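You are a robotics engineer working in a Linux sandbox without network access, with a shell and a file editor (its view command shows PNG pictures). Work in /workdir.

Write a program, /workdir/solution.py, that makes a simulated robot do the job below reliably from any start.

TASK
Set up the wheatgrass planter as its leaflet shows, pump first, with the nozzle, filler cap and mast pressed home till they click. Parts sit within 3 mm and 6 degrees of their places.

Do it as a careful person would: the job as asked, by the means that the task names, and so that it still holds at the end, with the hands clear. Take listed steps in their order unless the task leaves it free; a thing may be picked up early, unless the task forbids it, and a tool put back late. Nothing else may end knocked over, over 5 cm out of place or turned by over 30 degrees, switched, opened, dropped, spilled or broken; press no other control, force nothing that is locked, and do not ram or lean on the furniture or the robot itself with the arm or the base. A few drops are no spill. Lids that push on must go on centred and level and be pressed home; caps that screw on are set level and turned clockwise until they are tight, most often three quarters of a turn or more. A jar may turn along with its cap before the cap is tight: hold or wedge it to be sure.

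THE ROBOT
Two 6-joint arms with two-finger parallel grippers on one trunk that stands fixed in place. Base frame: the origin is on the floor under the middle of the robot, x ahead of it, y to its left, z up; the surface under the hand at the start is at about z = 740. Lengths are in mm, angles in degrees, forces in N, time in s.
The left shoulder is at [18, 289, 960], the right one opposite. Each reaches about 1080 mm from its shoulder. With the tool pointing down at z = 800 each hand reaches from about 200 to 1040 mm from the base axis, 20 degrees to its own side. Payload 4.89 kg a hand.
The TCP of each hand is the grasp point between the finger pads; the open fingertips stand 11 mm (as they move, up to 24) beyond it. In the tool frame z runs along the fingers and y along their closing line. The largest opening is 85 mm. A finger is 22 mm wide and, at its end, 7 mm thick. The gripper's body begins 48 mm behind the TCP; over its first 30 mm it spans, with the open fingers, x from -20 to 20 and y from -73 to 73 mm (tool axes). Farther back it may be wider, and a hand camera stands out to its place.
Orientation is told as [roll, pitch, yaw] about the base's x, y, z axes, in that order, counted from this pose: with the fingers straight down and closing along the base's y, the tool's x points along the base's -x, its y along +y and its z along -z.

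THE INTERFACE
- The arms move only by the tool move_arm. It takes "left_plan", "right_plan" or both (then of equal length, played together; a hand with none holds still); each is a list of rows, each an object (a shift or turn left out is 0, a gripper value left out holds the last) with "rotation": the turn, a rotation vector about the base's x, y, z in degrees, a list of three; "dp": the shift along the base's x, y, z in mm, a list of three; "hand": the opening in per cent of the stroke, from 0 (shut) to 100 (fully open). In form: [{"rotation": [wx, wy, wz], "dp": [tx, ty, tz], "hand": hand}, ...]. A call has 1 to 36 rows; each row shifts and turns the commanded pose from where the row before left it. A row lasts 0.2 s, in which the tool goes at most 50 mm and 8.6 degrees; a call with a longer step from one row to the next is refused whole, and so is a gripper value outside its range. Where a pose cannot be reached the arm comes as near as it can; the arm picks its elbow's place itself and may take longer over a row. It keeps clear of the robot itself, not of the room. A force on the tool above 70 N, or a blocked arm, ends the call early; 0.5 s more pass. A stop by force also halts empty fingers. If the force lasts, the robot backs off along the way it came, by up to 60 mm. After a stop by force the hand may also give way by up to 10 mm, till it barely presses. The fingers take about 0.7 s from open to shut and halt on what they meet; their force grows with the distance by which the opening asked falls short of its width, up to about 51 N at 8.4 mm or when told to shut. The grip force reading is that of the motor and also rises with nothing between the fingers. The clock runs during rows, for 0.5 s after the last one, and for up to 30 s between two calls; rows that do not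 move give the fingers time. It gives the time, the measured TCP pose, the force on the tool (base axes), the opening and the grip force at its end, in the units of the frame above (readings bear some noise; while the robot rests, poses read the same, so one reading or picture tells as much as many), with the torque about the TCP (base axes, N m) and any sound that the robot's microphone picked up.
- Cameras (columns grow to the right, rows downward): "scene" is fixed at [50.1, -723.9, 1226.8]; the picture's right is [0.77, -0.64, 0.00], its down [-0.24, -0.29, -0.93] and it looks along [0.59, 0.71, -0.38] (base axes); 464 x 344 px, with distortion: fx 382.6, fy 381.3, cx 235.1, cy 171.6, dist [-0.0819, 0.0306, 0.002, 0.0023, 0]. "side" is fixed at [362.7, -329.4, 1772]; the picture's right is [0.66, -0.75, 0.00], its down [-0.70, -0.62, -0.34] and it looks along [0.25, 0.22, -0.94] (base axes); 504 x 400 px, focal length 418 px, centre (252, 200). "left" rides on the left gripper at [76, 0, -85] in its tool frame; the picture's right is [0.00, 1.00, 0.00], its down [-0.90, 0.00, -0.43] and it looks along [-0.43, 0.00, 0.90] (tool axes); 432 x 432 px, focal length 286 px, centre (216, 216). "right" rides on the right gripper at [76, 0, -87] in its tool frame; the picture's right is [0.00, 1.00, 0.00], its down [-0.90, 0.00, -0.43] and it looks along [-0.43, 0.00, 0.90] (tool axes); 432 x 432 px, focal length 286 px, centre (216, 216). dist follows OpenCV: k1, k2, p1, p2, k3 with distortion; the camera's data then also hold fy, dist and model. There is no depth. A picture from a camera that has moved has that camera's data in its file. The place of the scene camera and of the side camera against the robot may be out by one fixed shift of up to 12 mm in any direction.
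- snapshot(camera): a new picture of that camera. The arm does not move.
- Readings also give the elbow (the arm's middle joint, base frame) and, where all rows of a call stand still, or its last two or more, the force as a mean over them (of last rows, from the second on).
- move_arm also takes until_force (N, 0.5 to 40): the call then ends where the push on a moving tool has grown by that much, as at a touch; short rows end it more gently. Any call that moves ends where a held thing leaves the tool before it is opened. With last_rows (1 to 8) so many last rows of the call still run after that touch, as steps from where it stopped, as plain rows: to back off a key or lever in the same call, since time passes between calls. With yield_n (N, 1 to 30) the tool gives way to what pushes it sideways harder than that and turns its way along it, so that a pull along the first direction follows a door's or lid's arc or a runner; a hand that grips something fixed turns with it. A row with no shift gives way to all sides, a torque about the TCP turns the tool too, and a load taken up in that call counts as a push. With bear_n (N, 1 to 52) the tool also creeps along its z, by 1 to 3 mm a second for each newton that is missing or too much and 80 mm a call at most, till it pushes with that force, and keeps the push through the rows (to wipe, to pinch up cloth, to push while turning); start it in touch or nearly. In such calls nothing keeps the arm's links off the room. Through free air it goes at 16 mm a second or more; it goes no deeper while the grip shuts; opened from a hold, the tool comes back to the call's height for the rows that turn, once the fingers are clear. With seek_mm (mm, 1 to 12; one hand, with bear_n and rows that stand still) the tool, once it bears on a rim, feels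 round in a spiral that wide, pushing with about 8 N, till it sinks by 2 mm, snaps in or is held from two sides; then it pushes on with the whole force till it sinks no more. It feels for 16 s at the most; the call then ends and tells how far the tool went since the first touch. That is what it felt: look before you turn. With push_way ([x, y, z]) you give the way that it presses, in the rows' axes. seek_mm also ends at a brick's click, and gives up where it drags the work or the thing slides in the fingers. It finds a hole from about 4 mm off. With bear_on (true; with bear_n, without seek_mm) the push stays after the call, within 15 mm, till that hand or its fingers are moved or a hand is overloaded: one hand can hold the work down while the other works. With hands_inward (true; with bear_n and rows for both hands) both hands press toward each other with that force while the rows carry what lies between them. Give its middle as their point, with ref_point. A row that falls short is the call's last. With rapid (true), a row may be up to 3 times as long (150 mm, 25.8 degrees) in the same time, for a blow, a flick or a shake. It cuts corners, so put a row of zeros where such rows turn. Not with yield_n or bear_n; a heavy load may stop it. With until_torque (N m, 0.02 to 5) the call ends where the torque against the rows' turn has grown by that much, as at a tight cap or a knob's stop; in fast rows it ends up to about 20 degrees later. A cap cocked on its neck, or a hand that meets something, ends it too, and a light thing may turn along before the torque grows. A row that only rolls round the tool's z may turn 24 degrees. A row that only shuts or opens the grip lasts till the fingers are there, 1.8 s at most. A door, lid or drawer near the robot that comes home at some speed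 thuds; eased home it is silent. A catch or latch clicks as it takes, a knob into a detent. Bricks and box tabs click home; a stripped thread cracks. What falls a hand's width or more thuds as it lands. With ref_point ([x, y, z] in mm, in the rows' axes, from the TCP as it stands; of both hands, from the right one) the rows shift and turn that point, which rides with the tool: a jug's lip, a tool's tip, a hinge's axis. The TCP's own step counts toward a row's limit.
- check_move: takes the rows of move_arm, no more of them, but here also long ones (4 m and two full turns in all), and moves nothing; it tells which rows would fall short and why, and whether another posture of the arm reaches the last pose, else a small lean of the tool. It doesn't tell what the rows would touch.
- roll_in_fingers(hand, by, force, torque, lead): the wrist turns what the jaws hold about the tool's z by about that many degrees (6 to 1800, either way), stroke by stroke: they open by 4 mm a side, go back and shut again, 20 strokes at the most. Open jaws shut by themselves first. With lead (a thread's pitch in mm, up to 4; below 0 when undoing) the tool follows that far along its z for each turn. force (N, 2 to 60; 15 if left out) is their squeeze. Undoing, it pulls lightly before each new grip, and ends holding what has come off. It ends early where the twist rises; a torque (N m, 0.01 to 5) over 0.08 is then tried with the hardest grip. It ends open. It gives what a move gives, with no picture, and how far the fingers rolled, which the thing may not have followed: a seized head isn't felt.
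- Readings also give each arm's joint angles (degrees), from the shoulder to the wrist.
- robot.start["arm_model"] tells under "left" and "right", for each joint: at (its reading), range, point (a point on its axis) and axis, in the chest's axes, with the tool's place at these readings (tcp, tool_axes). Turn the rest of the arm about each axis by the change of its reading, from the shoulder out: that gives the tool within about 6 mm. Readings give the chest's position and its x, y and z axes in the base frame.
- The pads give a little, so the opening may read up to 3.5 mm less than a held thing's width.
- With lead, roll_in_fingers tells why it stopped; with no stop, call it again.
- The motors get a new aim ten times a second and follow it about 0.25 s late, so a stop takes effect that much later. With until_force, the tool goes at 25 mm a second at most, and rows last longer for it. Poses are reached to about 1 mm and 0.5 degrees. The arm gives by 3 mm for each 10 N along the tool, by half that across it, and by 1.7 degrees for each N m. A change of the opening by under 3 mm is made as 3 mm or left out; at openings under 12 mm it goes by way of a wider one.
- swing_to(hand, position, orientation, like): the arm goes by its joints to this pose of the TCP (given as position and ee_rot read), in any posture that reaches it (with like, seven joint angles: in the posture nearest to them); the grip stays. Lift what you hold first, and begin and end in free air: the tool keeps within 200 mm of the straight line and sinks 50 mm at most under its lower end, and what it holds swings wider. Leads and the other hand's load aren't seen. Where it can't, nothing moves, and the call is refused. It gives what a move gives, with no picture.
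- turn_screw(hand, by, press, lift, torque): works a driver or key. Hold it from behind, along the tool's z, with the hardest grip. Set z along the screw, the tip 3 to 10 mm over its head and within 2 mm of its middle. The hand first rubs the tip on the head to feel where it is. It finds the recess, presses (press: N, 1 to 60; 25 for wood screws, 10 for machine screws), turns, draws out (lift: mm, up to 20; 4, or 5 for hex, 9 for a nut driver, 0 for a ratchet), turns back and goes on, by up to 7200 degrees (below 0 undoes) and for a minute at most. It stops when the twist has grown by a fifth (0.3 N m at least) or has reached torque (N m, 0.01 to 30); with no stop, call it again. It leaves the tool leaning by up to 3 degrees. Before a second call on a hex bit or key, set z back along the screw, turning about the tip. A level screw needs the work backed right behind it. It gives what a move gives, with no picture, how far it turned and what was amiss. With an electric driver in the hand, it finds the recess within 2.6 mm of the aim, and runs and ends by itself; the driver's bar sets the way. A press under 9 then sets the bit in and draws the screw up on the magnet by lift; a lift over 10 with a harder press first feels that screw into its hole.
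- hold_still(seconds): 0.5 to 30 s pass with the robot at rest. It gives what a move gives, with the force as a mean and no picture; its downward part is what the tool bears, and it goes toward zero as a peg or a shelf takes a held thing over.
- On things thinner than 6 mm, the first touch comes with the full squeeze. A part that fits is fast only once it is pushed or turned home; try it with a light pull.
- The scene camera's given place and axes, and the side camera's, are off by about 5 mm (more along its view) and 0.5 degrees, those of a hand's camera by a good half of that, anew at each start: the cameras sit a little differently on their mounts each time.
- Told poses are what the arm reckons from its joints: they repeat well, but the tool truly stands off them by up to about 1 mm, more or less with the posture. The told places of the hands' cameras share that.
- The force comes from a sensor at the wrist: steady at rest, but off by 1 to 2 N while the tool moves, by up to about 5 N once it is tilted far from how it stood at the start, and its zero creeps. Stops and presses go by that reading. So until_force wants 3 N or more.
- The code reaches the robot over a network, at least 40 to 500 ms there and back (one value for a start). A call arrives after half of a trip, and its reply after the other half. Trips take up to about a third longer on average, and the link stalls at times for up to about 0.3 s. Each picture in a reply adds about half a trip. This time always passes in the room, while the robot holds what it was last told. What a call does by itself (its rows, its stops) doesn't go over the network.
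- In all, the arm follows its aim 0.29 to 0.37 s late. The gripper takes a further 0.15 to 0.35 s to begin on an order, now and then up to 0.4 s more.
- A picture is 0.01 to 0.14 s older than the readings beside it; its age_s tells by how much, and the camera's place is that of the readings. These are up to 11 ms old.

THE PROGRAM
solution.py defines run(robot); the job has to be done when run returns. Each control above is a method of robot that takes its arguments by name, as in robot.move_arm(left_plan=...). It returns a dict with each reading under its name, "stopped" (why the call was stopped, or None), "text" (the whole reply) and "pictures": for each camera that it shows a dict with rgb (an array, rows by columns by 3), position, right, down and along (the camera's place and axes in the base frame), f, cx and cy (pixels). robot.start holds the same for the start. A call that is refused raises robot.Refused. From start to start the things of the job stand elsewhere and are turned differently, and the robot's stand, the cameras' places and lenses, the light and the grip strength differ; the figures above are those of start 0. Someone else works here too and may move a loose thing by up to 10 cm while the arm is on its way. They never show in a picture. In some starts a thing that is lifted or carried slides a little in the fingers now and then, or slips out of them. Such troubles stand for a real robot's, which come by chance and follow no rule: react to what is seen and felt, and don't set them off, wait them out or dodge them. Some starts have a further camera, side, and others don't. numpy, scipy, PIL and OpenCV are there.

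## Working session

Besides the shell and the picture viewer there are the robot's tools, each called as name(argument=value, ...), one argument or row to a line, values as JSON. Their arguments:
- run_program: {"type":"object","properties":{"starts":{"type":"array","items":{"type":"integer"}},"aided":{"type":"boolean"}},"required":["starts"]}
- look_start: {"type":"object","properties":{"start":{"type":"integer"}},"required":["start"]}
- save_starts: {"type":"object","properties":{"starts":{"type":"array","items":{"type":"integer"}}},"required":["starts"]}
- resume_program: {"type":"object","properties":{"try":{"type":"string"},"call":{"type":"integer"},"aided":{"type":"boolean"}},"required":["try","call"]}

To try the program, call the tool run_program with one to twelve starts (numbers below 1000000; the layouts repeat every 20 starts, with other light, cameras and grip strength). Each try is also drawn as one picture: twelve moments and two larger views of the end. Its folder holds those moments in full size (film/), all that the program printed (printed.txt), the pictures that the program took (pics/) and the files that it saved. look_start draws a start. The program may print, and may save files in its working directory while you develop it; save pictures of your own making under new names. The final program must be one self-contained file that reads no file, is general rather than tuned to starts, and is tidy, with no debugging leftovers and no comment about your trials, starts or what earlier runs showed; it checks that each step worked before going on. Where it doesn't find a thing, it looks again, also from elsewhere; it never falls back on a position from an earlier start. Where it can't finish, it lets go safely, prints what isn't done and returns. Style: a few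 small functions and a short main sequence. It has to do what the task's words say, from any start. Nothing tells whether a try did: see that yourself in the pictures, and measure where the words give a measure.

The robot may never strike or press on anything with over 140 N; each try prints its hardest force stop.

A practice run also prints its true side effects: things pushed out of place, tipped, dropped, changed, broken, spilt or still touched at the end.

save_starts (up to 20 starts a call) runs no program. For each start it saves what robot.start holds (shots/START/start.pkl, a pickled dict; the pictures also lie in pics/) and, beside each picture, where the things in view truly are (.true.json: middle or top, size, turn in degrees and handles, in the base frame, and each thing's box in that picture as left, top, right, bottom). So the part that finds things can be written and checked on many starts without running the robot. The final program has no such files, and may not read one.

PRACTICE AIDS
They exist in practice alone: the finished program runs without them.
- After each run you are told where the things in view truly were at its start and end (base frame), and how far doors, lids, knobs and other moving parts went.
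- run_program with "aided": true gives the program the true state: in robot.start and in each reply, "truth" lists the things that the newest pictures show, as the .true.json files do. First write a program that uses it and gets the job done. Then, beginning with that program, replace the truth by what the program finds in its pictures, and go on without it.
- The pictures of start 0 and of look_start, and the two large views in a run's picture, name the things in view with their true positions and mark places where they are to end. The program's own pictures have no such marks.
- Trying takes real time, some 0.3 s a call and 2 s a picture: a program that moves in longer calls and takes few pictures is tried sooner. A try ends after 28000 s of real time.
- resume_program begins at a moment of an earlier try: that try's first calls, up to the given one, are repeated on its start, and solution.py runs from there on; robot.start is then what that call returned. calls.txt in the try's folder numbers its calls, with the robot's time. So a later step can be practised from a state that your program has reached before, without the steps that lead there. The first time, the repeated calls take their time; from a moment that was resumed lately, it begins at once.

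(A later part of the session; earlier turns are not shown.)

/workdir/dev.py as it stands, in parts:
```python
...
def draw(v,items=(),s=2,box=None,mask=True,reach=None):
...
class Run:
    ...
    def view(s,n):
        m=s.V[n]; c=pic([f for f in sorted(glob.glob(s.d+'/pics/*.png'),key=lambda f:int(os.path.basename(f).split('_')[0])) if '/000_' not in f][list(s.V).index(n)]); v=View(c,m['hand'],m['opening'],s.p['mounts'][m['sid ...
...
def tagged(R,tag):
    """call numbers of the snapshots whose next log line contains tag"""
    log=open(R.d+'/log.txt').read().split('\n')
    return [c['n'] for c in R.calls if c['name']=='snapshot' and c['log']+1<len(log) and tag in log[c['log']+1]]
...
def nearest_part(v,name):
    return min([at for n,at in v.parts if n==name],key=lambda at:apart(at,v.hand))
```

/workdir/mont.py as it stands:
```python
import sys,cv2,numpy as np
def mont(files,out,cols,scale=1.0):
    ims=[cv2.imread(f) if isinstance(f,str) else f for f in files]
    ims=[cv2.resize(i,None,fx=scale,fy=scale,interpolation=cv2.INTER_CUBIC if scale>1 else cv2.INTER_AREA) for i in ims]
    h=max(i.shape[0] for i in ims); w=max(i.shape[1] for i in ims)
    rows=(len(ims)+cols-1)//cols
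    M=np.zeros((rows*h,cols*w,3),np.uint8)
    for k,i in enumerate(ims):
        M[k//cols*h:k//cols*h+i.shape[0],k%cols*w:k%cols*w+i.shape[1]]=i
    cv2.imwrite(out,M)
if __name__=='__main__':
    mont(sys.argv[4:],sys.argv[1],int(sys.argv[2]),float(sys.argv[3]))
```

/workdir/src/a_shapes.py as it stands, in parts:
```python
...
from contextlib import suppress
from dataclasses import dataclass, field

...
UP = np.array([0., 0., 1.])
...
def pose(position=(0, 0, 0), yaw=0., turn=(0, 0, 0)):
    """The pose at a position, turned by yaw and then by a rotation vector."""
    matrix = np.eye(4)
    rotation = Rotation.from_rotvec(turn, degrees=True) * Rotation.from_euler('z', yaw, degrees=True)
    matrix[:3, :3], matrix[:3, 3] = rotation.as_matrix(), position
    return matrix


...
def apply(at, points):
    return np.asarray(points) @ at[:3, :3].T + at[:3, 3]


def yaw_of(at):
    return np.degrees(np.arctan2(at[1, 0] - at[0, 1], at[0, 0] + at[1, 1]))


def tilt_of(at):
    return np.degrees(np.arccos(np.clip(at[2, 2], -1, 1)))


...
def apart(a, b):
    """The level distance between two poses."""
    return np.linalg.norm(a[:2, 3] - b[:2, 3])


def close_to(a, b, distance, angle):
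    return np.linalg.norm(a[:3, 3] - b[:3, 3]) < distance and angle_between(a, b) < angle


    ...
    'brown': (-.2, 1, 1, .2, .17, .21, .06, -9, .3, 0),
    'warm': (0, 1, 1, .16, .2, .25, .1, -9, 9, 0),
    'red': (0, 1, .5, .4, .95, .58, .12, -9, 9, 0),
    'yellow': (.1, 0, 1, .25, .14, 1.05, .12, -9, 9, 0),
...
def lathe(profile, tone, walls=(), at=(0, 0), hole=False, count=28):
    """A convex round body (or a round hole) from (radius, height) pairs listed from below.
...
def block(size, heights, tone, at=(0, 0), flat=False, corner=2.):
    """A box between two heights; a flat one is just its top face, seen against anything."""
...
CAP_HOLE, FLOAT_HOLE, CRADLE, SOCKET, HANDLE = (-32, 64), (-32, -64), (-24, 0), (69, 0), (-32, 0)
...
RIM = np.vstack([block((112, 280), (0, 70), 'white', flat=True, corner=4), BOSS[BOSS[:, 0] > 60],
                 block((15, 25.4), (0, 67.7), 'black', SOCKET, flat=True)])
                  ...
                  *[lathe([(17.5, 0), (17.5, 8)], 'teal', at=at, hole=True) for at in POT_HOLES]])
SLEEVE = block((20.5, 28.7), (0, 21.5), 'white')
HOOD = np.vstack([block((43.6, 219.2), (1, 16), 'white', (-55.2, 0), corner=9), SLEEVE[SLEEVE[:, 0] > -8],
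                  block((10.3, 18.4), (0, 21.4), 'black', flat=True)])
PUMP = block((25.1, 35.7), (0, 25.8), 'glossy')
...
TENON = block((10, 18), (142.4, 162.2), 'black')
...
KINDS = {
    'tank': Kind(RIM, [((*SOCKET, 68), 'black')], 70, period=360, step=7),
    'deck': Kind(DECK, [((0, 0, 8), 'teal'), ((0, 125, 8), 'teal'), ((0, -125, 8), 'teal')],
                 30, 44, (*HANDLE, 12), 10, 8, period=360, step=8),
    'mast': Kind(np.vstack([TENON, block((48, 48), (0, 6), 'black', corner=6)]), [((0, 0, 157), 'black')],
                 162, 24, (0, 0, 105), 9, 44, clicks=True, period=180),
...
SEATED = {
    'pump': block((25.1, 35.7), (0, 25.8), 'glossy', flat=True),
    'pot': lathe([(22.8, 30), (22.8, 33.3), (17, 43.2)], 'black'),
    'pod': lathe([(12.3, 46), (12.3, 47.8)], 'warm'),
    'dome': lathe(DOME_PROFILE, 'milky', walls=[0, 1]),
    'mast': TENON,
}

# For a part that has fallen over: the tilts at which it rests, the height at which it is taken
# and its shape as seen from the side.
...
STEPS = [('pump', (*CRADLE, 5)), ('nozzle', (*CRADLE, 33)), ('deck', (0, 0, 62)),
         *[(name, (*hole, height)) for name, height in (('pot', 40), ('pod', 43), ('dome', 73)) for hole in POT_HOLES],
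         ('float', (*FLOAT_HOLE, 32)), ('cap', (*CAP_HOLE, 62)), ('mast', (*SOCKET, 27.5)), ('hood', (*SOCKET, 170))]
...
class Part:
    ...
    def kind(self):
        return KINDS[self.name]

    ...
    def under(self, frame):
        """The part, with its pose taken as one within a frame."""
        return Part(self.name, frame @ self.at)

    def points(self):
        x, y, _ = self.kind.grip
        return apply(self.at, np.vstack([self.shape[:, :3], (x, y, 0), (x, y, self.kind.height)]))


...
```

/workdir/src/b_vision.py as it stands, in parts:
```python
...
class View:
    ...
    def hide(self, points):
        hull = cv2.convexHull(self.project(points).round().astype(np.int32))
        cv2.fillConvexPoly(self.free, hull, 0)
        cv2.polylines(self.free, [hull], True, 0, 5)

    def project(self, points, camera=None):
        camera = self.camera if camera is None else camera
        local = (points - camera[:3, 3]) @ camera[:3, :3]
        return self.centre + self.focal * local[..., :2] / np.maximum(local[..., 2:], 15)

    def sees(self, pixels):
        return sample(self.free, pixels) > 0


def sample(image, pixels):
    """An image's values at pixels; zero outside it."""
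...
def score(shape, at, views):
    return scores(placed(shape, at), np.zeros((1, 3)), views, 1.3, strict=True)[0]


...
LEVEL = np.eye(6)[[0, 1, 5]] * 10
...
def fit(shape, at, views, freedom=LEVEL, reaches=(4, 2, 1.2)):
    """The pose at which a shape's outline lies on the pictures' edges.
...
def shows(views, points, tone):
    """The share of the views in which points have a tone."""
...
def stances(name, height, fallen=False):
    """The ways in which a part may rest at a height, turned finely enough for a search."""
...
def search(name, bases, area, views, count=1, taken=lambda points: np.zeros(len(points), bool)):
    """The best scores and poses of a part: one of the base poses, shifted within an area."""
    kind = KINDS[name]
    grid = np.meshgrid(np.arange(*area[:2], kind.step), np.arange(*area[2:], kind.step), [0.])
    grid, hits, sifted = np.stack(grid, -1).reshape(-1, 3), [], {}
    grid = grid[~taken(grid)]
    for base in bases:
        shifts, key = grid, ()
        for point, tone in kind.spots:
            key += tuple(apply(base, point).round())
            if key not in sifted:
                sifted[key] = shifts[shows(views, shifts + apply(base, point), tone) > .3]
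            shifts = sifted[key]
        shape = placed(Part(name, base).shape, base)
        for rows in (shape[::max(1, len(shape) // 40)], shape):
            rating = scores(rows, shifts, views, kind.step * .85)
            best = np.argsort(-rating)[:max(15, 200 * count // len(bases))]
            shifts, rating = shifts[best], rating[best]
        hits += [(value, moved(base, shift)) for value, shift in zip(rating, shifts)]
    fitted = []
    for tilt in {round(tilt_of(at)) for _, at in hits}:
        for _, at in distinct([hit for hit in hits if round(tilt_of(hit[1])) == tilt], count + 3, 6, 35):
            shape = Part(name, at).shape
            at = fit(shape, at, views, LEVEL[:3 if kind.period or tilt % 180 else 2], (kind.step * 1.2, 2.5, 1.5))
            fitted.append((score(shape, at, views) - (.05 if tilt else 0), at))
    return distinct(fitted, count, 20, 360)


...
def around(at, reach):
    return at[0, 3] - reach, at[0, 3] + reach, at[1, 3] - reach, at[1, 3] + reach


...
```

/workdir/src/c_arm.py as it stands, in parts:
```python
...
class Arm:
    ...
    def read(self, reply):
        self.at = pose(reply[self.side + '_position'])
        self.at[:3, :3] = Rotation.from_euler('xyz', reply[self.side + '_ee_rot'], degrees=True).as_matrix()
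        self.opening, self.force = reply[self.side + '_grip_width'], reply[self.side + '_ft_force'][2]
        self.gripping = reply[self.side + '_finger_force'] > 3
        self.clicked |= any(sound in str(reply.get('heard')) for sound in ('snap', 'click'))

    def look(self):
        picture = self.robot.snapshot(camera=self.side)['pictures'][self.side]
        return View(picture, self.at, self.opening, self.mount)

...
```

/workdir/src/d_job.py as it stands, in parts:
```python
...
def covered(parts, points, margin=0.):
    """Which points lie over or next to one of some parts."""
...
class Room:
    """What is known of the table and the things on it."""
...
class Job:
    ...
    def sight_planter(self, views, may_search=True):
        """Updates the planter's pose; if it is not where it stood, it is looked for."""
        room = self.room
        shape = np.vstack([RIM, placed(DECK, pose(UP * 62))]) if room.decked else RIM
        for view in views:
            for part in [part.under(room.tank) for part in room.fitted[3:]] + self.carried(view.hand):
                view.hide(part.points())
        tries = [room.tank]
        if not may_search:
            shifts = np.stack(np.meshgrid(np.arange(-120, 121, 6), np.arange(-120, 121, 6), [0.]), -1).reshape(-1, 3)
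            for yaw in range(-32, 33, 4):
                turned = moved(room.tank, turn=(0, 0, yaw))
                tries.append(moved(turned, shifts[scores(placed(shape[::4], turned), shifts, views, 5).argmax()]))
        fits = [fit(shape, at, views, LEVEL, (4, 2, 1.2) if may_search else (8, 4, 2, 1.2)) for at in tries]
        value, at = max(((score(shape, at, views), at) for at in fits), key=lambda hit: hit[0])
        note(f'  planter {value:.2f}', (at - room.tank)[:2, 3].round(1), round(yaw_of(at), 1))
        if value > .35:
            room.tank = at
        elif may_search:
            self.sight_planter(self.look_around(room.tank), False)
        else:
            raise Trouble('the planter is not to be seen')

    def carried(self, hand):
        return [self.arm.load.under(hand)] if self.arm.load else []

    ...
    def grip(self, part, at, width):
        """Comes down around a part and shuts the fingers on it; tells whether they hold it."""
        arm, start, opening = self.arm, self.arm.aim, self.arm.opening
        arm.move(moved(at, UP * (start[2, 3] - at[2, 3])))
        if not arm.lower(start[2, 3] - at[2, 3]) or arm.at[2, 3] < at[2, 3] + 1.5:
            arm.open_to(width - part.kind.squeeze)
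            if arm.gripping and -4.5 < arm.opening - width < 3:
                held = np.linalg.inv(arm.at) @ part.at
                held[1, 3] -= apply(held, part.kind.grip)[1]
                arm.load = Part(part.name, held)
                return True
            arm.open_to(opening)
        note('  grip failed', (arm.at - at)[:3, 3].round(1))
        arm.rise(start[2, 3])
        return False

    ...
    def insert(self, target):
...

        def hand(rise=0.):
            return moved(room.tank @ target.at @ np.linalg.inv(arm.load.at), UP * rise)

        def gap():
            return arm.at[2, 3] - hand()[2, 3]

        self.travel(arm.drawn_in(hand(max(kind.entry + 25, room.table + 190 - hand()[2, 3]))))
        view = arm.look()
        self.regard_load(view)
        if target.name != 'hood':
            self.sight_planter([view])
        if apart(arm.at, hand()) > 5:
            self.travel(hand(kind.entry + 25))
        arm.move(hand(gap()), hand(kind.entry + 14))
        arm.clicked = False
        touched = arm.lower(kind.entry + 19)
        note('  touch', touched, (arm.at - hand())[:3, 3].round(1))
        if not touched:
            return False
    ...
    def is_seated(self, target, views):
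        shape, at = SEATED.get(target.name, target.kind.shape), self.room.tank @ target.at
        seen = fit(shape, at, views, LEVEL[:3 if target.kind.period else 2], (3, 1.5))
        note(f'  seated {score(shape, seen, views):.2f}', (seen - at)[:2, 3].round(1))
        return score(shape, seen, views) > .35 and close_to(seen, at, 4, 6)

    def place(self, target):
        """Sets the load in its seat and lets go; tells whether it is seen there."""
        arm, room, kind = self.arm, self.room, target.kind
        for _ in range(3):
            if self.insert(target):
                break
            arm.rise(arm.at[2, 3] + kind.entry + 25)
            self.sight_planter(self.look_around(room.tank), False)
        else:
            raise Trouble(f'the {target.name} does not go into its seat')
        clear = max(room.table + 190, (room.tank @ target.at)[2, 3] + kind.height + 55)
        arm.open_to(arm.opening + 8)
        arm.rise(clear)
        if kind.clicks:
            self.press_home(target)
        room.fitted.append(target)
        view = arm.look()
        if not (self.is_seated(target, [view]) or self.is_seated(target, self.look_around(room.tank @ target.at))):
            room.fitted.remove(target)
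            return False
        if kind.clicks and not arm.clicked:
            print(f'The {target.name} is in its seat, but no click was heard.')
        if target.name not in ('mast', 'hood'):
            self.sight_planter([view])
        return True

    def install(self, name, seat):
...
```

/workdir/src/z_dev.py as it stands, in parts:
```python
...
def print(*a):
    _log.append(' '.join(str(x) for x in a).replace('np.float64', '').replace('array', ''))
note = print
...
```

View /workdir/v/a.png

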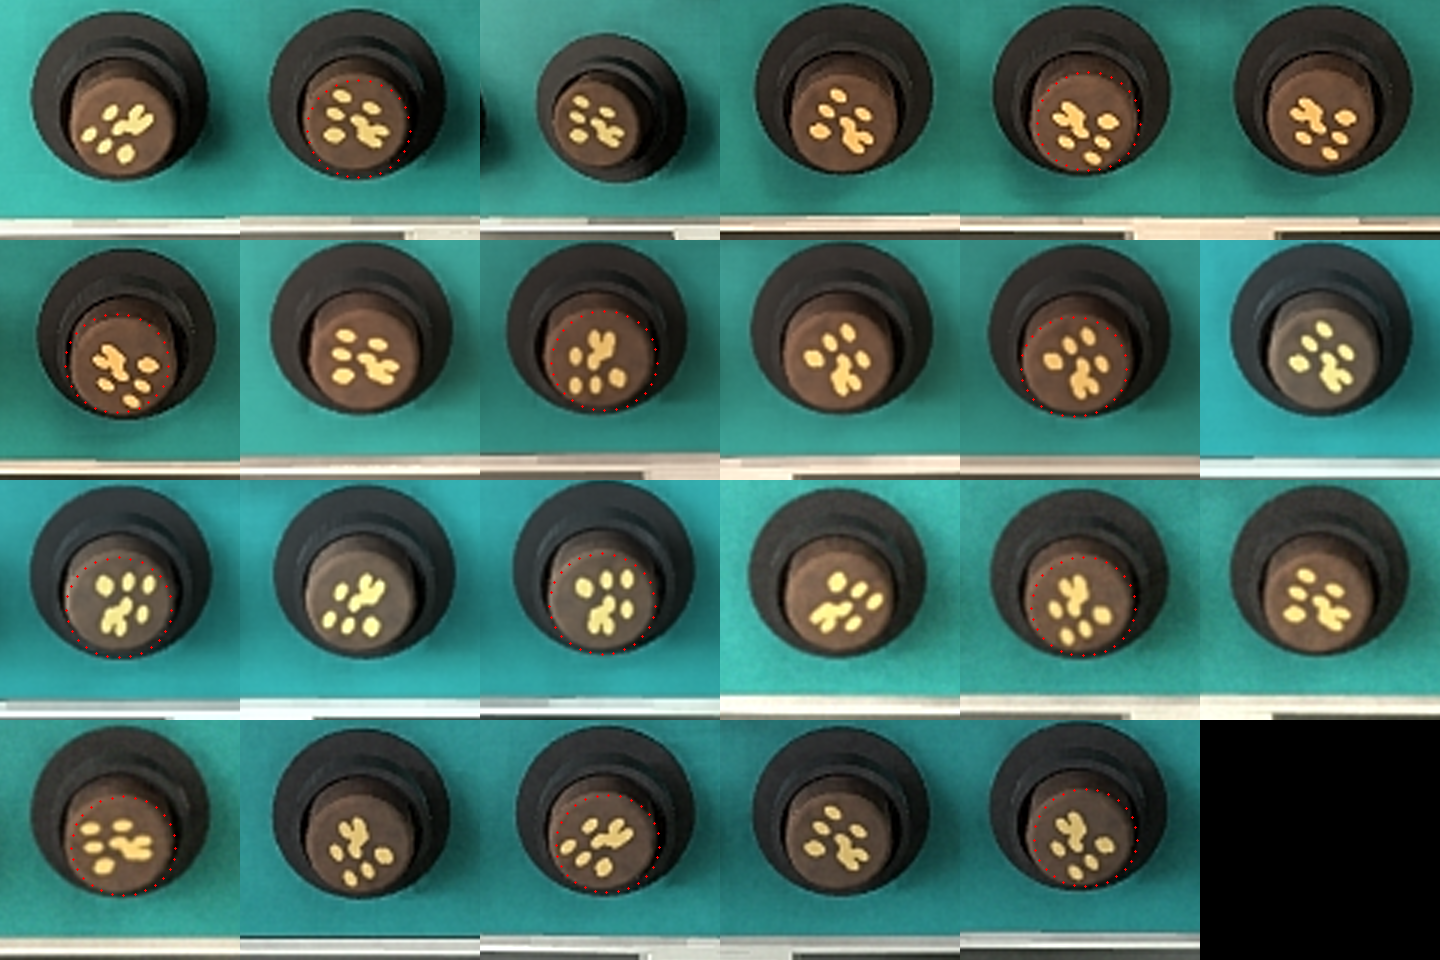

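```bash
cd /workdir && export OMP_NUM_THREADS=1 OPENBLAS_NUM_THREADS=1 && cat > es.py <<'E'
from dev import *
import collections
def seatedset(runs):
    out=[]
    for r in runs:
        R=Run(r)
        log=open(R.d+'/log.txt').read().split('\n'); name=None; names=[]
        for l in log:
            if l[:1].isalpha() and '(' in l and l.split()[0] in KINDS: name=l
            names.append(name)
        last=None
        for c in R.calls:
            if c['name']=='snapshot' and c['log']+1<len(log) and 'seated' in log[c['log']+1] and names[c['log']]!=last:
                last=names[c['log']]; nm=last.split()[0]
                v=R.view(c['n']); tank=[at for n,at in v.parts if n=='tank'][0]
                i=[k for k,(n,s) in enumerate(STEPS) if n==nm and np.allclose(s[:2],eval(last[len(nm):])[:2])][0]
                out.append((r,c['n'],v,tank,i))
    return out
RUNS=('014_start25','012_start23','012_start29','011_start21','011_start22','012_start27','012_start33','012_start24','012_start26','012_start28','012_start32')
if __name__=='__main__':
    pos=collections.defaultdict(list); neg=collections.defaultdict(list)
    def sc(v,tank,i):
        name,seat=STEPS[i]; at=tank@pose(seat); sh=SEATED.get(name,KINDS[name].shape)
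        if not v.sees(v.project(apply(at,UP*KINDS[name].height))): return None
        seen=fit(sh,at,[v],LEVEL[:3 if KINDS[name].period else 2],(3,1.5))
        return round(float(score(sh,seen,[v]))*(1 if close_to(seen,at,4,6) else -1),2)
    for r,n,v,tank,i in seatedset(RUNS):
        pos[STEPS[i][0]].append(sc(v,tank,i))
        if i+1<len(STEPS): neg[STEPS[i+1][0]].append(sc(v,tank,i+1))
    for k in pos:
        print(k,'pos',sorted(x for x in pos[k] if x is not None)[:8],len(pos[k]),'neg',sorted((abs(x) for x in neg[k] if x is not None),reverse=True)[:5])
E
python3 es.py
```

```text
pump pos [0.71, 0.79, 0.79, 0.82, 0.82, 0.83, 0.85, 0.86] 10 neg []
nozzle pos [0.79, 0.86, 0.88, 0.89, 0.9, 0.92, 0.94, 0.97] 10 neg [0.0, 0.0, 0.0, 0.0, 0.0]
deck pos [0.66, 0.81, 0.81, 0.82, 0.83, 0.91, 0.95] 7 neg [0.03, 0.0, 0.0, 0.0, 0.0]
pot pos [-0.96, 0.88, 0.88, 0.9, 0.91, 0.92, 0.92, 0.93] 25 neg [0.22, 0.0, 0.0, 0.0, 0.0]
pod pos [0.27, 0.28, 0.28, 0.3, 0.3, 0.33, 0.34, 0.35] 22 neg [0.33, 0.28, 0.28, 0.28, 0.28]
dome pos [0.69, 0.71, 0.79, 0.8, 0.8, 0.81, 0.81, 0.82] 18 neg [0.0, 0.0, 0.0, 0.0, 0.0]
float pos [0.98, 1.0, 1.0, 1.0] 4 neg []
cap pos [0.72, 0.73, 0.77, 0.78] 4 neg [0.0, 0.0, 0.0, 0.0]
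mast pos [0.66, 0.84, 0.85, 0.89] 4 neg []
hood pos [0.38, 0.49, 0.53, 0.75] 4 neg [0.13, 0.13, 0.11, 0.1]
```

```bash
cd /workdir && export OMP_NUM_THREADS=1 OPENBLAS_NUM_THREADS=1 && cat > t13.py <<'E'
from es import *
g=np.stack(np.meshgrid(np.arange(-9,10.),np.arange(-9,10.),[48.]),-1).reshape(-1,3)
ims=[]
for r,n,v,tank,i in seatedset(RUNS):
    for j in (i,i+1):
        if j<len(STEPS) and STEPS[j][0]=='pod':
            at=tank@pose(STEPS[j][1]); P=apply(at,g); c=sample(v.image,v.project(P)); top=c[np.argsort(-c[:,0])[:40]].mean(0)
            if v.sees(v.project(P)).mean()>.5: print(r[4:],'pos' if j==i else 'neg','%.2f'%shows([v],P,'yellow').mean(),top.round(2),end=' | ')
    name,seat=STEPS[i]; at=tank@pose(seat); sh=SEATED.get(name,KINDS[name].shape)
    seen=fit(sh,at,[v],LEVEL[:3 if KINDS[name].period else 2],(3,1.5))
    if name=='hood' or not close_to(seen,at,4,6):
        print('\n',r,n,name,(seen-at)[:3,3].round(1),score(sh,seen,[v])); ims.append(draw(v,[(sh,seen)],1))
mont(ims,'v/a.png',3)
E
python3 t13.py
```

```text
start25 pos 0.40 [0.31 0.05 0.28] | start25 neg 0.00 [-0.29  0.01 -0.03] | start25 pos 0.40 [0.26 0.1  0.35] | start25 neg 0.00 [-0.45  0.   -0.03] | start23 pos 0.26 [0.56 0.15 0.4 ] | start23 neg 0.00 [-0.29 -0.05 -0.05] | start23 pos 0.29 [0.56 0.11 0.39] | start23 neg 0.00 [-0.43 -0.02 -0.03] | start23 pos 0.29 [0.51 0.13 0.39] | start23 neg 0.00 [-0.65 -0.02 -0.03] | start23 pos 0.33 [0.36 0.13 0.37] | 
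 012_start23 318 hood [-0.5  0.5  0. ] 0.38202650838473967
start29 pos 0.49 [0.28 0.06 0.35] | start29 neg 0.00 [-0.28 -0.04 -0.04] | start29 pos 0.45 [0.28 0.12 0.4 ] | start29 neg 0.00 [-0.41 -0.07 -0.05] | start29 pos 0.46 [0.28 0.08 0.37] | start29 neg 0.00 [-0.38 -0.03 -0.03] | start29 pos 0.41 [0.27 0.14 0.4 ] | 
 012_start29 305 hood [0.6 0.  0. ] 0.5297853014954089
start21 pos 0.48 [0.46 0.14 0.42] | start21 neg 0.00 [-0.15 -0.04 -0.04] | start21 pos 0.51 [0.45 0.14 0.42] | start21 neg 0.00 [-0.31 -0.01 -0.03] | start21 pos 0.55 [0.43 0.11 0.4 ] | start21 neg 0.00 [-0.25 -0.05 -0.04] | start21 pos 0.49 [0.42 0.15 0.43] | 
 011_start21 384 hood [1.  0.2 0. ] 0.7525528222919065
start22 pos 0.55 [0.28 0.04 0.34] | start22 neg 0.00 [-0.25 -0.02 -0.04] | start22 pos 0.48 [0.32 0.11 0.38] | start22 neg 0.00 [-0.26 -0.05 -0.04] | start22 pos 0.54 [0.3  0.07 0.36] | start22 neg 0.00 [-0.31 -0.06 -0.05] | start22 pos 0.48 [0.31 0.13 0.4 ] | 
 011_start22 387 hood [0.7 1.1 0. ] 0.49152735324696967

 012_start27 146 pot [-4.3  2.2  0. ] 0.9601962348718512
start27 pos 0.39 [0.38 0.16 0.42] | start27 neg 0.00 [-0.39 -0.03 -0.04] | start27 pos 0.39 [0.37 0.16 0.42] | start27 neg 0.00 [-0.49 -0.06 -0.05] | start27 pos 0.44 [0.33 0.16 0.41] | start27 neg 0.00 [-0.38 -0.08 -0.06] | start27 pos 0.44 [0.3  0.15 0.4 ] | 
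```

View /workdir/v/a.png

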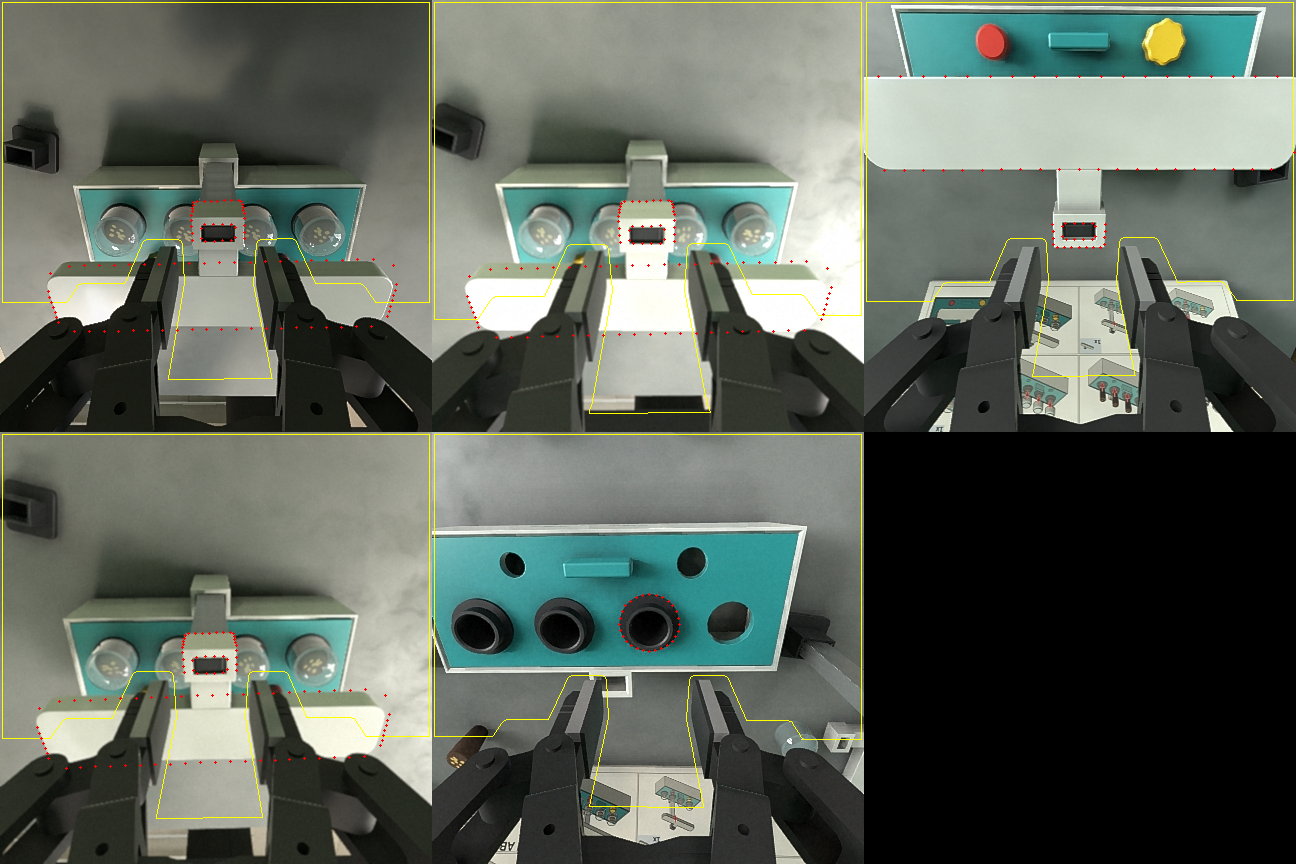

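```bash
cd /workdir && export OMP_NUM_THREADS=1 OPENBLAS_NUM_THREADS=1 && cat > t14.py <<'E'
from dev import *
R=Run('014_start30'); ns=list(R.V); print(ns)
sw=ns[:4]+ns[8:12]; views=[R.view(n) for n in sw]; tb=R.p['table']
deck=Part('deck',pose((790,150,tb)))
bases=[b for b in stances('tank',tb) if abs(yaw_of(b))<25]
hits=search('tank',bases,Room.AREA,views,3,lambda p:covered([deck],p))
for v,at in hits: print(v,at[:3,3],yaw_of(at))
at=fit(RIM,pose((634,150,tb)),views,LEVEL,(14,8,4,2,1.2)); print(at[:3,3],yaw_of(at),score(RIM,at,views), shows(views,apply(at,[(*SOCKET,68)]),'black'))
for v in views: print(sample(v.image,v.project(apply(at,[(*SOCKET,68)]))).round(2),v.sees(v.project(apply(at,[(*SOCKET,68)]))))
mont([draw(v,[(RIM,at)],1) for v in views],'v/a.png',4,.85)
E
python3 t14.py
```

```text
[4, 6, 8, 10, 12, 14, 16, 18, 25, 27, 29, 31, 33, 35, 37, 39]
0.17021271929621465 [ 734.98971553 -396.94191497  739.61666912] 2.7858059620537343
0.15226241259268253 [ 660.58657047 -390.34556413  739.61666912] -7.637219486165929
0.09843957630920033 [ 626.08568109 -381.4058824   739.61666912] -25.1841635406318
[625.90109431 150.18287559 739.61666912] -0.3903802483469297 0.1326892453637282 [0.49054646]
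[[0.41 0.01 0.04]] [ True]
[[-0.14  0.03  0.08]] [ True]
[[-0.52  0.01  0.1 ]] [False]
[[0.04 0.02 0.08]] [ True]
[[-0.23  0.03  0.05]] [False]
[[0. 0. 0.]] [False]
[[0. 0. 0.]] [False]
[[-0.12  0.03  0.06]] [ True]
```

View /workdir/v/a.png

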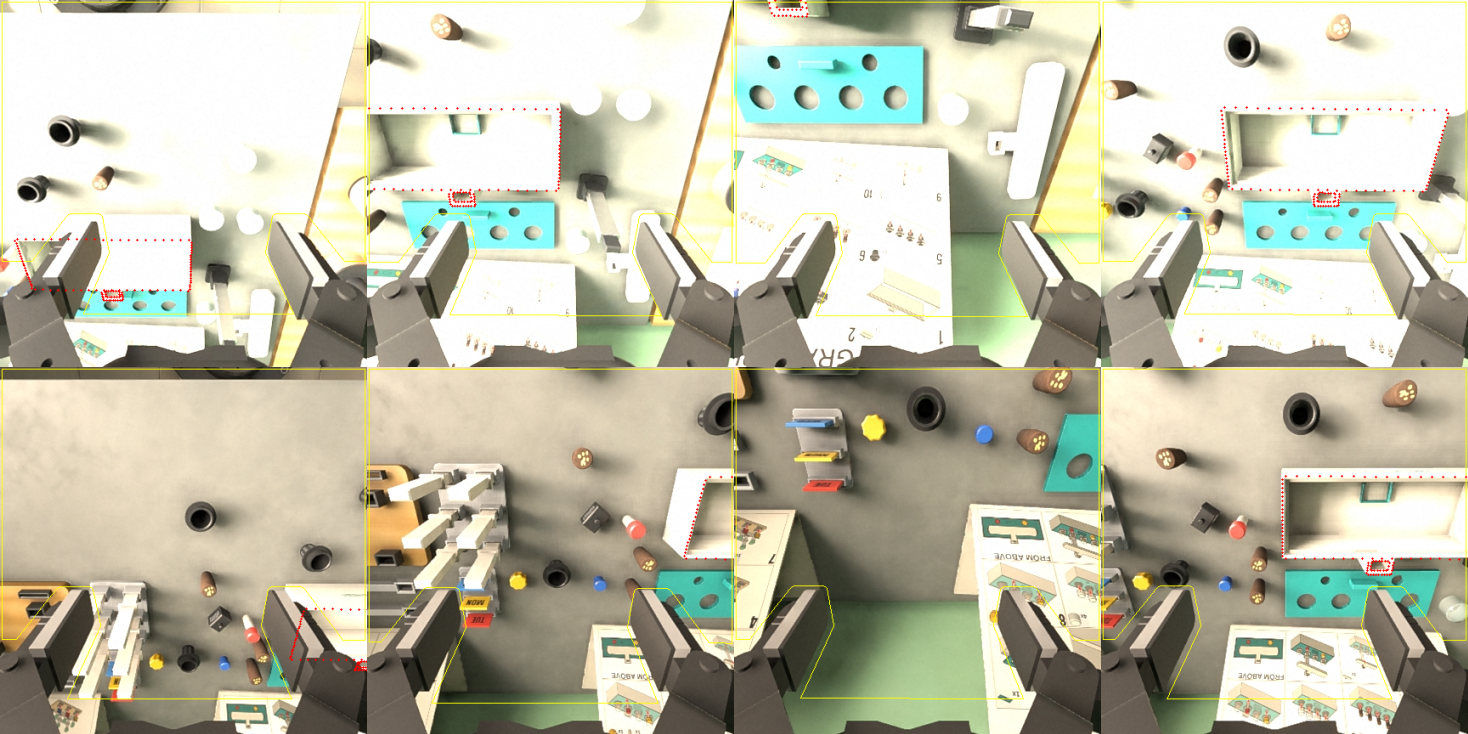

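```bash
cd /workdir && ls shots | tr '\n' ' ' && ls shots/100 shots/100/pics && cat > t15.py <<'E'
import glob,cv2,numpy as np,os
ds=sorted(glob.glob('shots/*'),key=lambda d:int(d[6:]))+sorted(glob.glob('runs/012*'))
for d in ds:
    o=d.split('/')[-1]
    for c in ('left','right','scene'):
        f=glob.glob(d+'/pics/000_%s.png'%c)
        if not f: continue
        im=cv2.imread(f[0])[:230]
        o+=' %s %3d %.2f'%(c[0],np.median(im[...,1]),(im.min(2)>248).mean())
    print(o,end=' | ' if ds.index(d)%2==0 else '\n')
E
python3 t15.py
```

```text
0 1 10 100 101 102 103 104 105 106 107 108 109 11 110 111 112 113 114 115 116 117 118 119 12 13 14 15 16 17 18 19 2 3 4 5 6 7 8 9 shots/100:
pics
start.pkl

shots/100/pics:
000_left.json
000_left.png
000_left.true.json
000_right.json
000_right.png
000_right.true.json
000_scene.json
000_scene.png
000_scene.true.json
000_side.json
000_side.png
000_side.true.json
0 l 141 0.00 r 183 0.02 s 123 0.12 | 1 l 161 0.01 r 158 0.00 s 156 0.01
2 l 163 0.03 r 164 0.00 s 117 0.16 | 3 l 137 0.00 r 139 0.04 s 113 0.00
4 l  96 0.00 r 141 0.02 s 146 0.01 | 5 l 145 0.00 r 170 0.01 s 148 0.00
6 l 152 0.00 r 124 0.00 s 174 0.01 | 7 l 104 0.00 r 145 0.00 s 123 0.00
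8 l 130 0.00 r 158 0.00 s 142 0.00 | 9 l 123 0.00 r 162 0.01 s 129 0.00
10 l 119 0.00 r 179 0.01 s  96 0.08 | 11 l 129 0.00 r 183 0.04 s 103 0.05
12 l 146 0.00 r 168 0.04 s 116 0.13 | 13 l 161 0.00 r 189 0.03 s 180 0.02
14 l 164 0.01 r 145 0.02 s 132 0.00 | 15 l 130 0.00 r 160 0.03 s 124 0.08
16 l 142 0.00 r 161 0.02 s 134 0.00 | 17 l 134 0.00 r 137 0.01 s 157 0.00
18 l 151 0.00 r 144 0.00 s 115 0.08 | 19 l 115 0.00 r 134 0.01 s 124 0.00
100 l 123 0.00 r 199 0.00 s 120 0.01 | 101 l 131 0.00 r 177 0.02 s 128 0.03
102 l 120 0.00 r 116 0.00 s 116 0.08 | 103 l 140 0.00 r 172 0.01 s 117 0.05
104 l 120 0.00 r 140 0.03 s 127 0.07 | 105 l 155 0.00 r 147 0.01 s 155 0.00
106 l 145 0.01 r 158 0.00 s 170 0.00 | 107 l  99 0.00 r 158 0.00 s 122 0.09
108 l 133 0.00 r 168 0.00 s 147 0.01 | 109 l 164 0.02 r 131 0.00 s  92 0.00
110 l 122 0.00 r 190 0.02 s 100 0.00 | 111 l 141 0.01 r 125 0.03 s 110 0.12
112 l 127 0.00 r 160 0.00 s 126 0.00 | 113 l 119 0.00 r 174 0.00 s 164 0.04
114 l 113 0.00 r 183 0.01 s 115 0.01 | 115 l 180 0.02 r 192 0.03 s 141 0.02
116 l 127 0.00 r 173 0.02 s 137 0.05 | 117 l 129 0.00 r 114 0.00 s 104 0.00
118 l 130 0.02 r 183 0.01 s 132 0.02 | 119 l 103 0.00 r  98 0.00 s 108 0.10
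012_start23 l 137 0.00 r 134 0.00 s 126 0.00 | 012_start24 l 167 0.00 r 125 0.00 s 104 0.00
012_start25 l 112 0.00 r 145 0.00 s 106 0.00 | 012_start26 l 115 0.01 r 149 0.02 s 134 0.00
012_start27 l 142 0.00 r 140 0.00 s 136 0.00 | 012_start28 l 152 0.01 r 139 0.00 s 111 0.06
012_start29 l 161 0.02 r 161 0.00 s 151 0.02 | 012_start30 l 255 0.76 r 194 0.03 s 127 0.02
012_start31 l 152 0.00 r 169 0.03 s 120 0.06 | 012_start32 l 140 0.00 r 145 0.01 s 128 0.00
012_start33 l 111 0.00 r 155 0.00 s 116 0.00 | 012_start35 l 147 0.00 r 182 0.01 s 144 0.00
```

```bash
cd /workdir && export OMP_NUM_THREADS=1 OPENBLAS_NUM_THREADS=1
python3 - <<'E'
import re
def sub(f,a,b,n=1):
    s=open(f).read(); assert s.count(a)>=1,(f,a); open(f,'w').write(s.replace(a,b) if n==0 else s.replace(a,b,n))
A,B,D='src/a_shapes.py','src/b_vision.py','src/d_job.py'
sub(A,"    'warm': (0, 1, 1, .16, .2, .25, .1, -9, 9, 0),\n","")
sub(A,"    'pod': lathe([(12.3, 46), (12.3, 47.8)], 'warm'),\n","")
sub(A,"    'mast': TENON,\n}","""    'mast': TENON,
    'hood': np.vstack([SLEEVE_TOP[SLEEVE_TOP[:, 0] > -8], HOOD_HOLE]),
}
SEEDS = np.array([(x, y, 48) for x in range(-9, 10) for y in range(-9, 10)])""")
sub(A,"""SLEEVE = block((20.5, 28.7), (0, 21.5), 'white')
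HOOD = np.vstack([block((43.6, 219.2), (1, 16), 'white', (-55.2, 0), corner=9), SLEEVE[SLEEVE[:, 0] > -8],
                  block((10.3, 18.4), (0, 21.4), 'black', flat=True)])""",
"""SLEEVE, SLEEVE_TOP = (block((20.5, 28.7), (0, 21.5), 'white', flat=flat) for flat in (False, True))
HOOD_HOLE = block((10.3, 18.4), (0, 21.4), 'black', flat=True)
HOOD = np.vstack([block((43.6, 219.2), (1, 16), 'white', (-55.2, 0), corner=9), SLEEVE[SLEEVE[:, 0] > -8], HOOD_HOLE])""")
sub(A,"from dataclasses","from copy import copy\nfrom dataclasses")
sub(B,"""    def project(self, points, camera=None):""","""    def without(self, parts):
        view = copy(self)
        view.free = self.free.copy()
        for part in parts:
            view.hide(part.points())
        return view

    def project(self, points, camera=None):""")
sub(B,"""            fitted.append((score(shape, at, views) - (.05 if tilt else 0), at))""",
"""            if not taken(apply(at, [kind.spots[0][0]]))[0]:
                fitted.append((score(shape, at, views) - (.05 if tilt else 0), at))""")
sub(D,"""        for view in views:
            for part in [part.under(room.tank) for part in room.fitted[3:]] + self.carried(view.hand):
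                view.hide(part.points())
""","""        views = [view.without([part.under(room.tank) for part in room.fitted[3:]] + self.carried(view.hand))
                 for view in views]
""")
sub(D,"""        shape, at = SEATED.get(target.name, target.kind.shape), self.room.tank @ target.at
        seen""","""        shape, at = SEATED.get(target.name, target.kind.shape), self.room.tank @ target.at
        if target.name == 'pod':    # its brown is lost against the pot, but its seeds are not
            note('  seated', shows(views, apply(at, SEEDS), 'yellow').mean().round(2))
            return shows(views, apply(at, SEEDS), 'yellow').mean() > .1
        seen""")
sub(D,"""        view = arm.look()
        if not (self.is_seated""","""        view = arm.look()
        if target.name not in ('mast', 'hood'):
            self.sight_planter([view])
        if not (self.is_seated""")
sub(D,"""        if target.name not in ('mast', 'hood'):
            self.sight_planter([view])
        return True
""","""        return True
""")
E
python3 es.py
```

```text
pump pos [0.71, 0.79, 0.79, 0.82, 0.82, 0.83, 0.85, 0.86] 10 neg []
nozzle pos [0.79, 0.86, 0.88, 0.89, 0.9, 0.92, 0.94, 0.97] 10 neg [0.0, 0.0, 0.0, 0.0, 0.0]
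deck pos [0.66, 0.81, 0.81, 0.82, 0.83, 0.91, 0.95] 7 neg [0.03, 0.0, 0.0, 0.0, 0.0]
pot pos [-0.96, 0.88, 0.88, 0.9, 0.91, 0.92, 0.92, 0.93] 25 neg [0.22, 0.0, 0.0, 0.0, 0.0]
pod pos [0.18, 0.18, 0.19, 0.2, 0.21, 0.22, 0.23, 0.23] 22 neg [0.12, 0.11, 0.09, 0.07, 0.06]
dome pos [0.69, 0.71, 0.79, 0.8, 0.8, 0.81, 0.81, 0.82] 18 neg [0.0, 0.0, 0.0, 0.0, 0.0]
float pos [0.98, 1.0, 1.0, 1.0] 4 neg []
cap pos [0.72, 0.73, 0.77, 0.78] 4 neg [0.0, 0.0, 0.0, 0.0]
mast pos [0.66, 0.84, 0.85, 0.89] 4 neg []
hood pos [0.92, 0.97, 1.0, 1.0] 4 neg [0.42, 0.19, 0.19, 0.16]
```

```bash
cd /workdir && export OMP_NUM_THREADS=1 OPENBLAS_NUM_THREADS=1 && sed -i 's/return score(shape, seen, views) > .35 and close_to/return score(shape, seen, views) > .5 and close_to/' src/d_job.py && cat > ec.py <<'E'
from dev import *
import collections
from multiprocessing import Pool
RUNS=sys.argv[1:] or ('014_start25','012_start23','012_start29','011_start21','011_start22','012_start27','012_start33','012_start24','012_start26','012_start28','012_start32')
def one(r):
    R=Run(r); out=[]
    for name in KINDS:
        for n in tagged(R,name+' close'):
            v=R.view(n); at=nearest_part(v,name); tb=R.p['table']
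            h=search(name,stances(name,tb),around(at,14),[v]); f=search(name,stances(name,tb,True),around(at,14),[v])
            out.append((name,r[4:].replace('start','')+':%d'%n,h[0][0] if h else 0,apart(h[0][1],at) if h else 0,tilt_of(f[0][1]) if f else -1,f[0][0] if f else 0))
    return out
if __name__=='__main__':
    with Pool(2) as p: res=sum(p.map(one,RUNS),[])
    for name in KINDS:
        L=sorted([x for x in res if x[0]==name],key=lambda x:x[2])
        if L: print(name,len(L),'low:',' '.join('%s %.2f(%.0f)'%x[1:4] for x in L[:5]),'| fallen:',' '.join('%s %.2f %d %.2f'%(x[1],x[2],x[4],x[5]) for x in L if x[4]>1))
E
time python3 ec.py
```

```text
deck 23 low: 23:99 0.00(0) 21:82 0.00(0) 22:84 0.00(0) 27:70 0.00(0) 27:78 0.00(0) | fallen: 
mast 4 low: 23:292 0.71(1) 21:349 0.74(0) 22:350 0.78(0) 29:265 0.79(0) | fallen: 
hood 5 low: 22:369 0.34(1) 29:292 0.35(1) 23:307 0.38(1) 29:280 0.41(1) 21:368 0.78(1) | fallen: 
pot 28 low: 22:100 0.00(0) 33:90 0.69(1) 27:118 0.69(1) 25:86 0.73(1) 33:102 0.78(0) | fallen: 
pod 23 low: 29:140 0.89(1) 23:199 0.92(0) 25:134 0.92(1) 23:175 0.92(0) 27:201 0.92(1) | fallen: 
dome 24 low: 22:290 0.67(1) 27:271 0.71(0) 27:263 0.72(0) 27:247 0.77(0) 29:210 0.80(6) | fallen: 
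float 4 low: 23:263 0.97(1) 21:310 0.98(1) 29:236 1.00(0) 22:309 1.00(0) | fallen: 
cap 4 low: 23:275 0.77(1) 21:326 0.81(0) 22:327 0.84(0) 29:248 0.89(0) | fallen: 
nozzle 10 low: 21:62 0.96(1) 29:53 0.97(1) 25:55 0.97(1) 33:59 0.98(1) 27:53 0.99(1) | fallen: 
pump 16 low: 24:83 0.45(19) 23:41 0.70(1) 24:46 0.72(8) 23:68 0.75(2) 24:51 0.75(8) | fallen: 
real	0m18.459s
user	0m34.430s
sys	0m0.463s
```

```bash
cd /workdir && export OMP_NUM_THREADS=1 OPENBLAS_NUM_THREADS=1 && cat > t16.py <<'E'
from dev import *
ims=[]
for r,n,name in (('011_start22',369,'hood'),('012_start29',292,'hood'),('012_start23',307,'hood'),('011_start21',368,'hood'),('014_start25',None,'deck'),('012_start24',83,'pump')):
    R=Run(r); n=n or tagged(R,name+' close')[0]; v=R.view(n); at=nearest_part(v,name)
    h=search(name,stances(name,R.p['table']),around(at,14),[v]); print(h[0][0])
    ims.append(draw(v,[(KINDS[name].shape,h[0][1])],1))
mont(ims,'v/a.png',3,1.1)
E
python3 t16.py
```

```text
0.3436081384458612
0.3466662919673188
0.3825113619002021
0.7763258105818813
0.8502746817387716
0.44895891438264923
```

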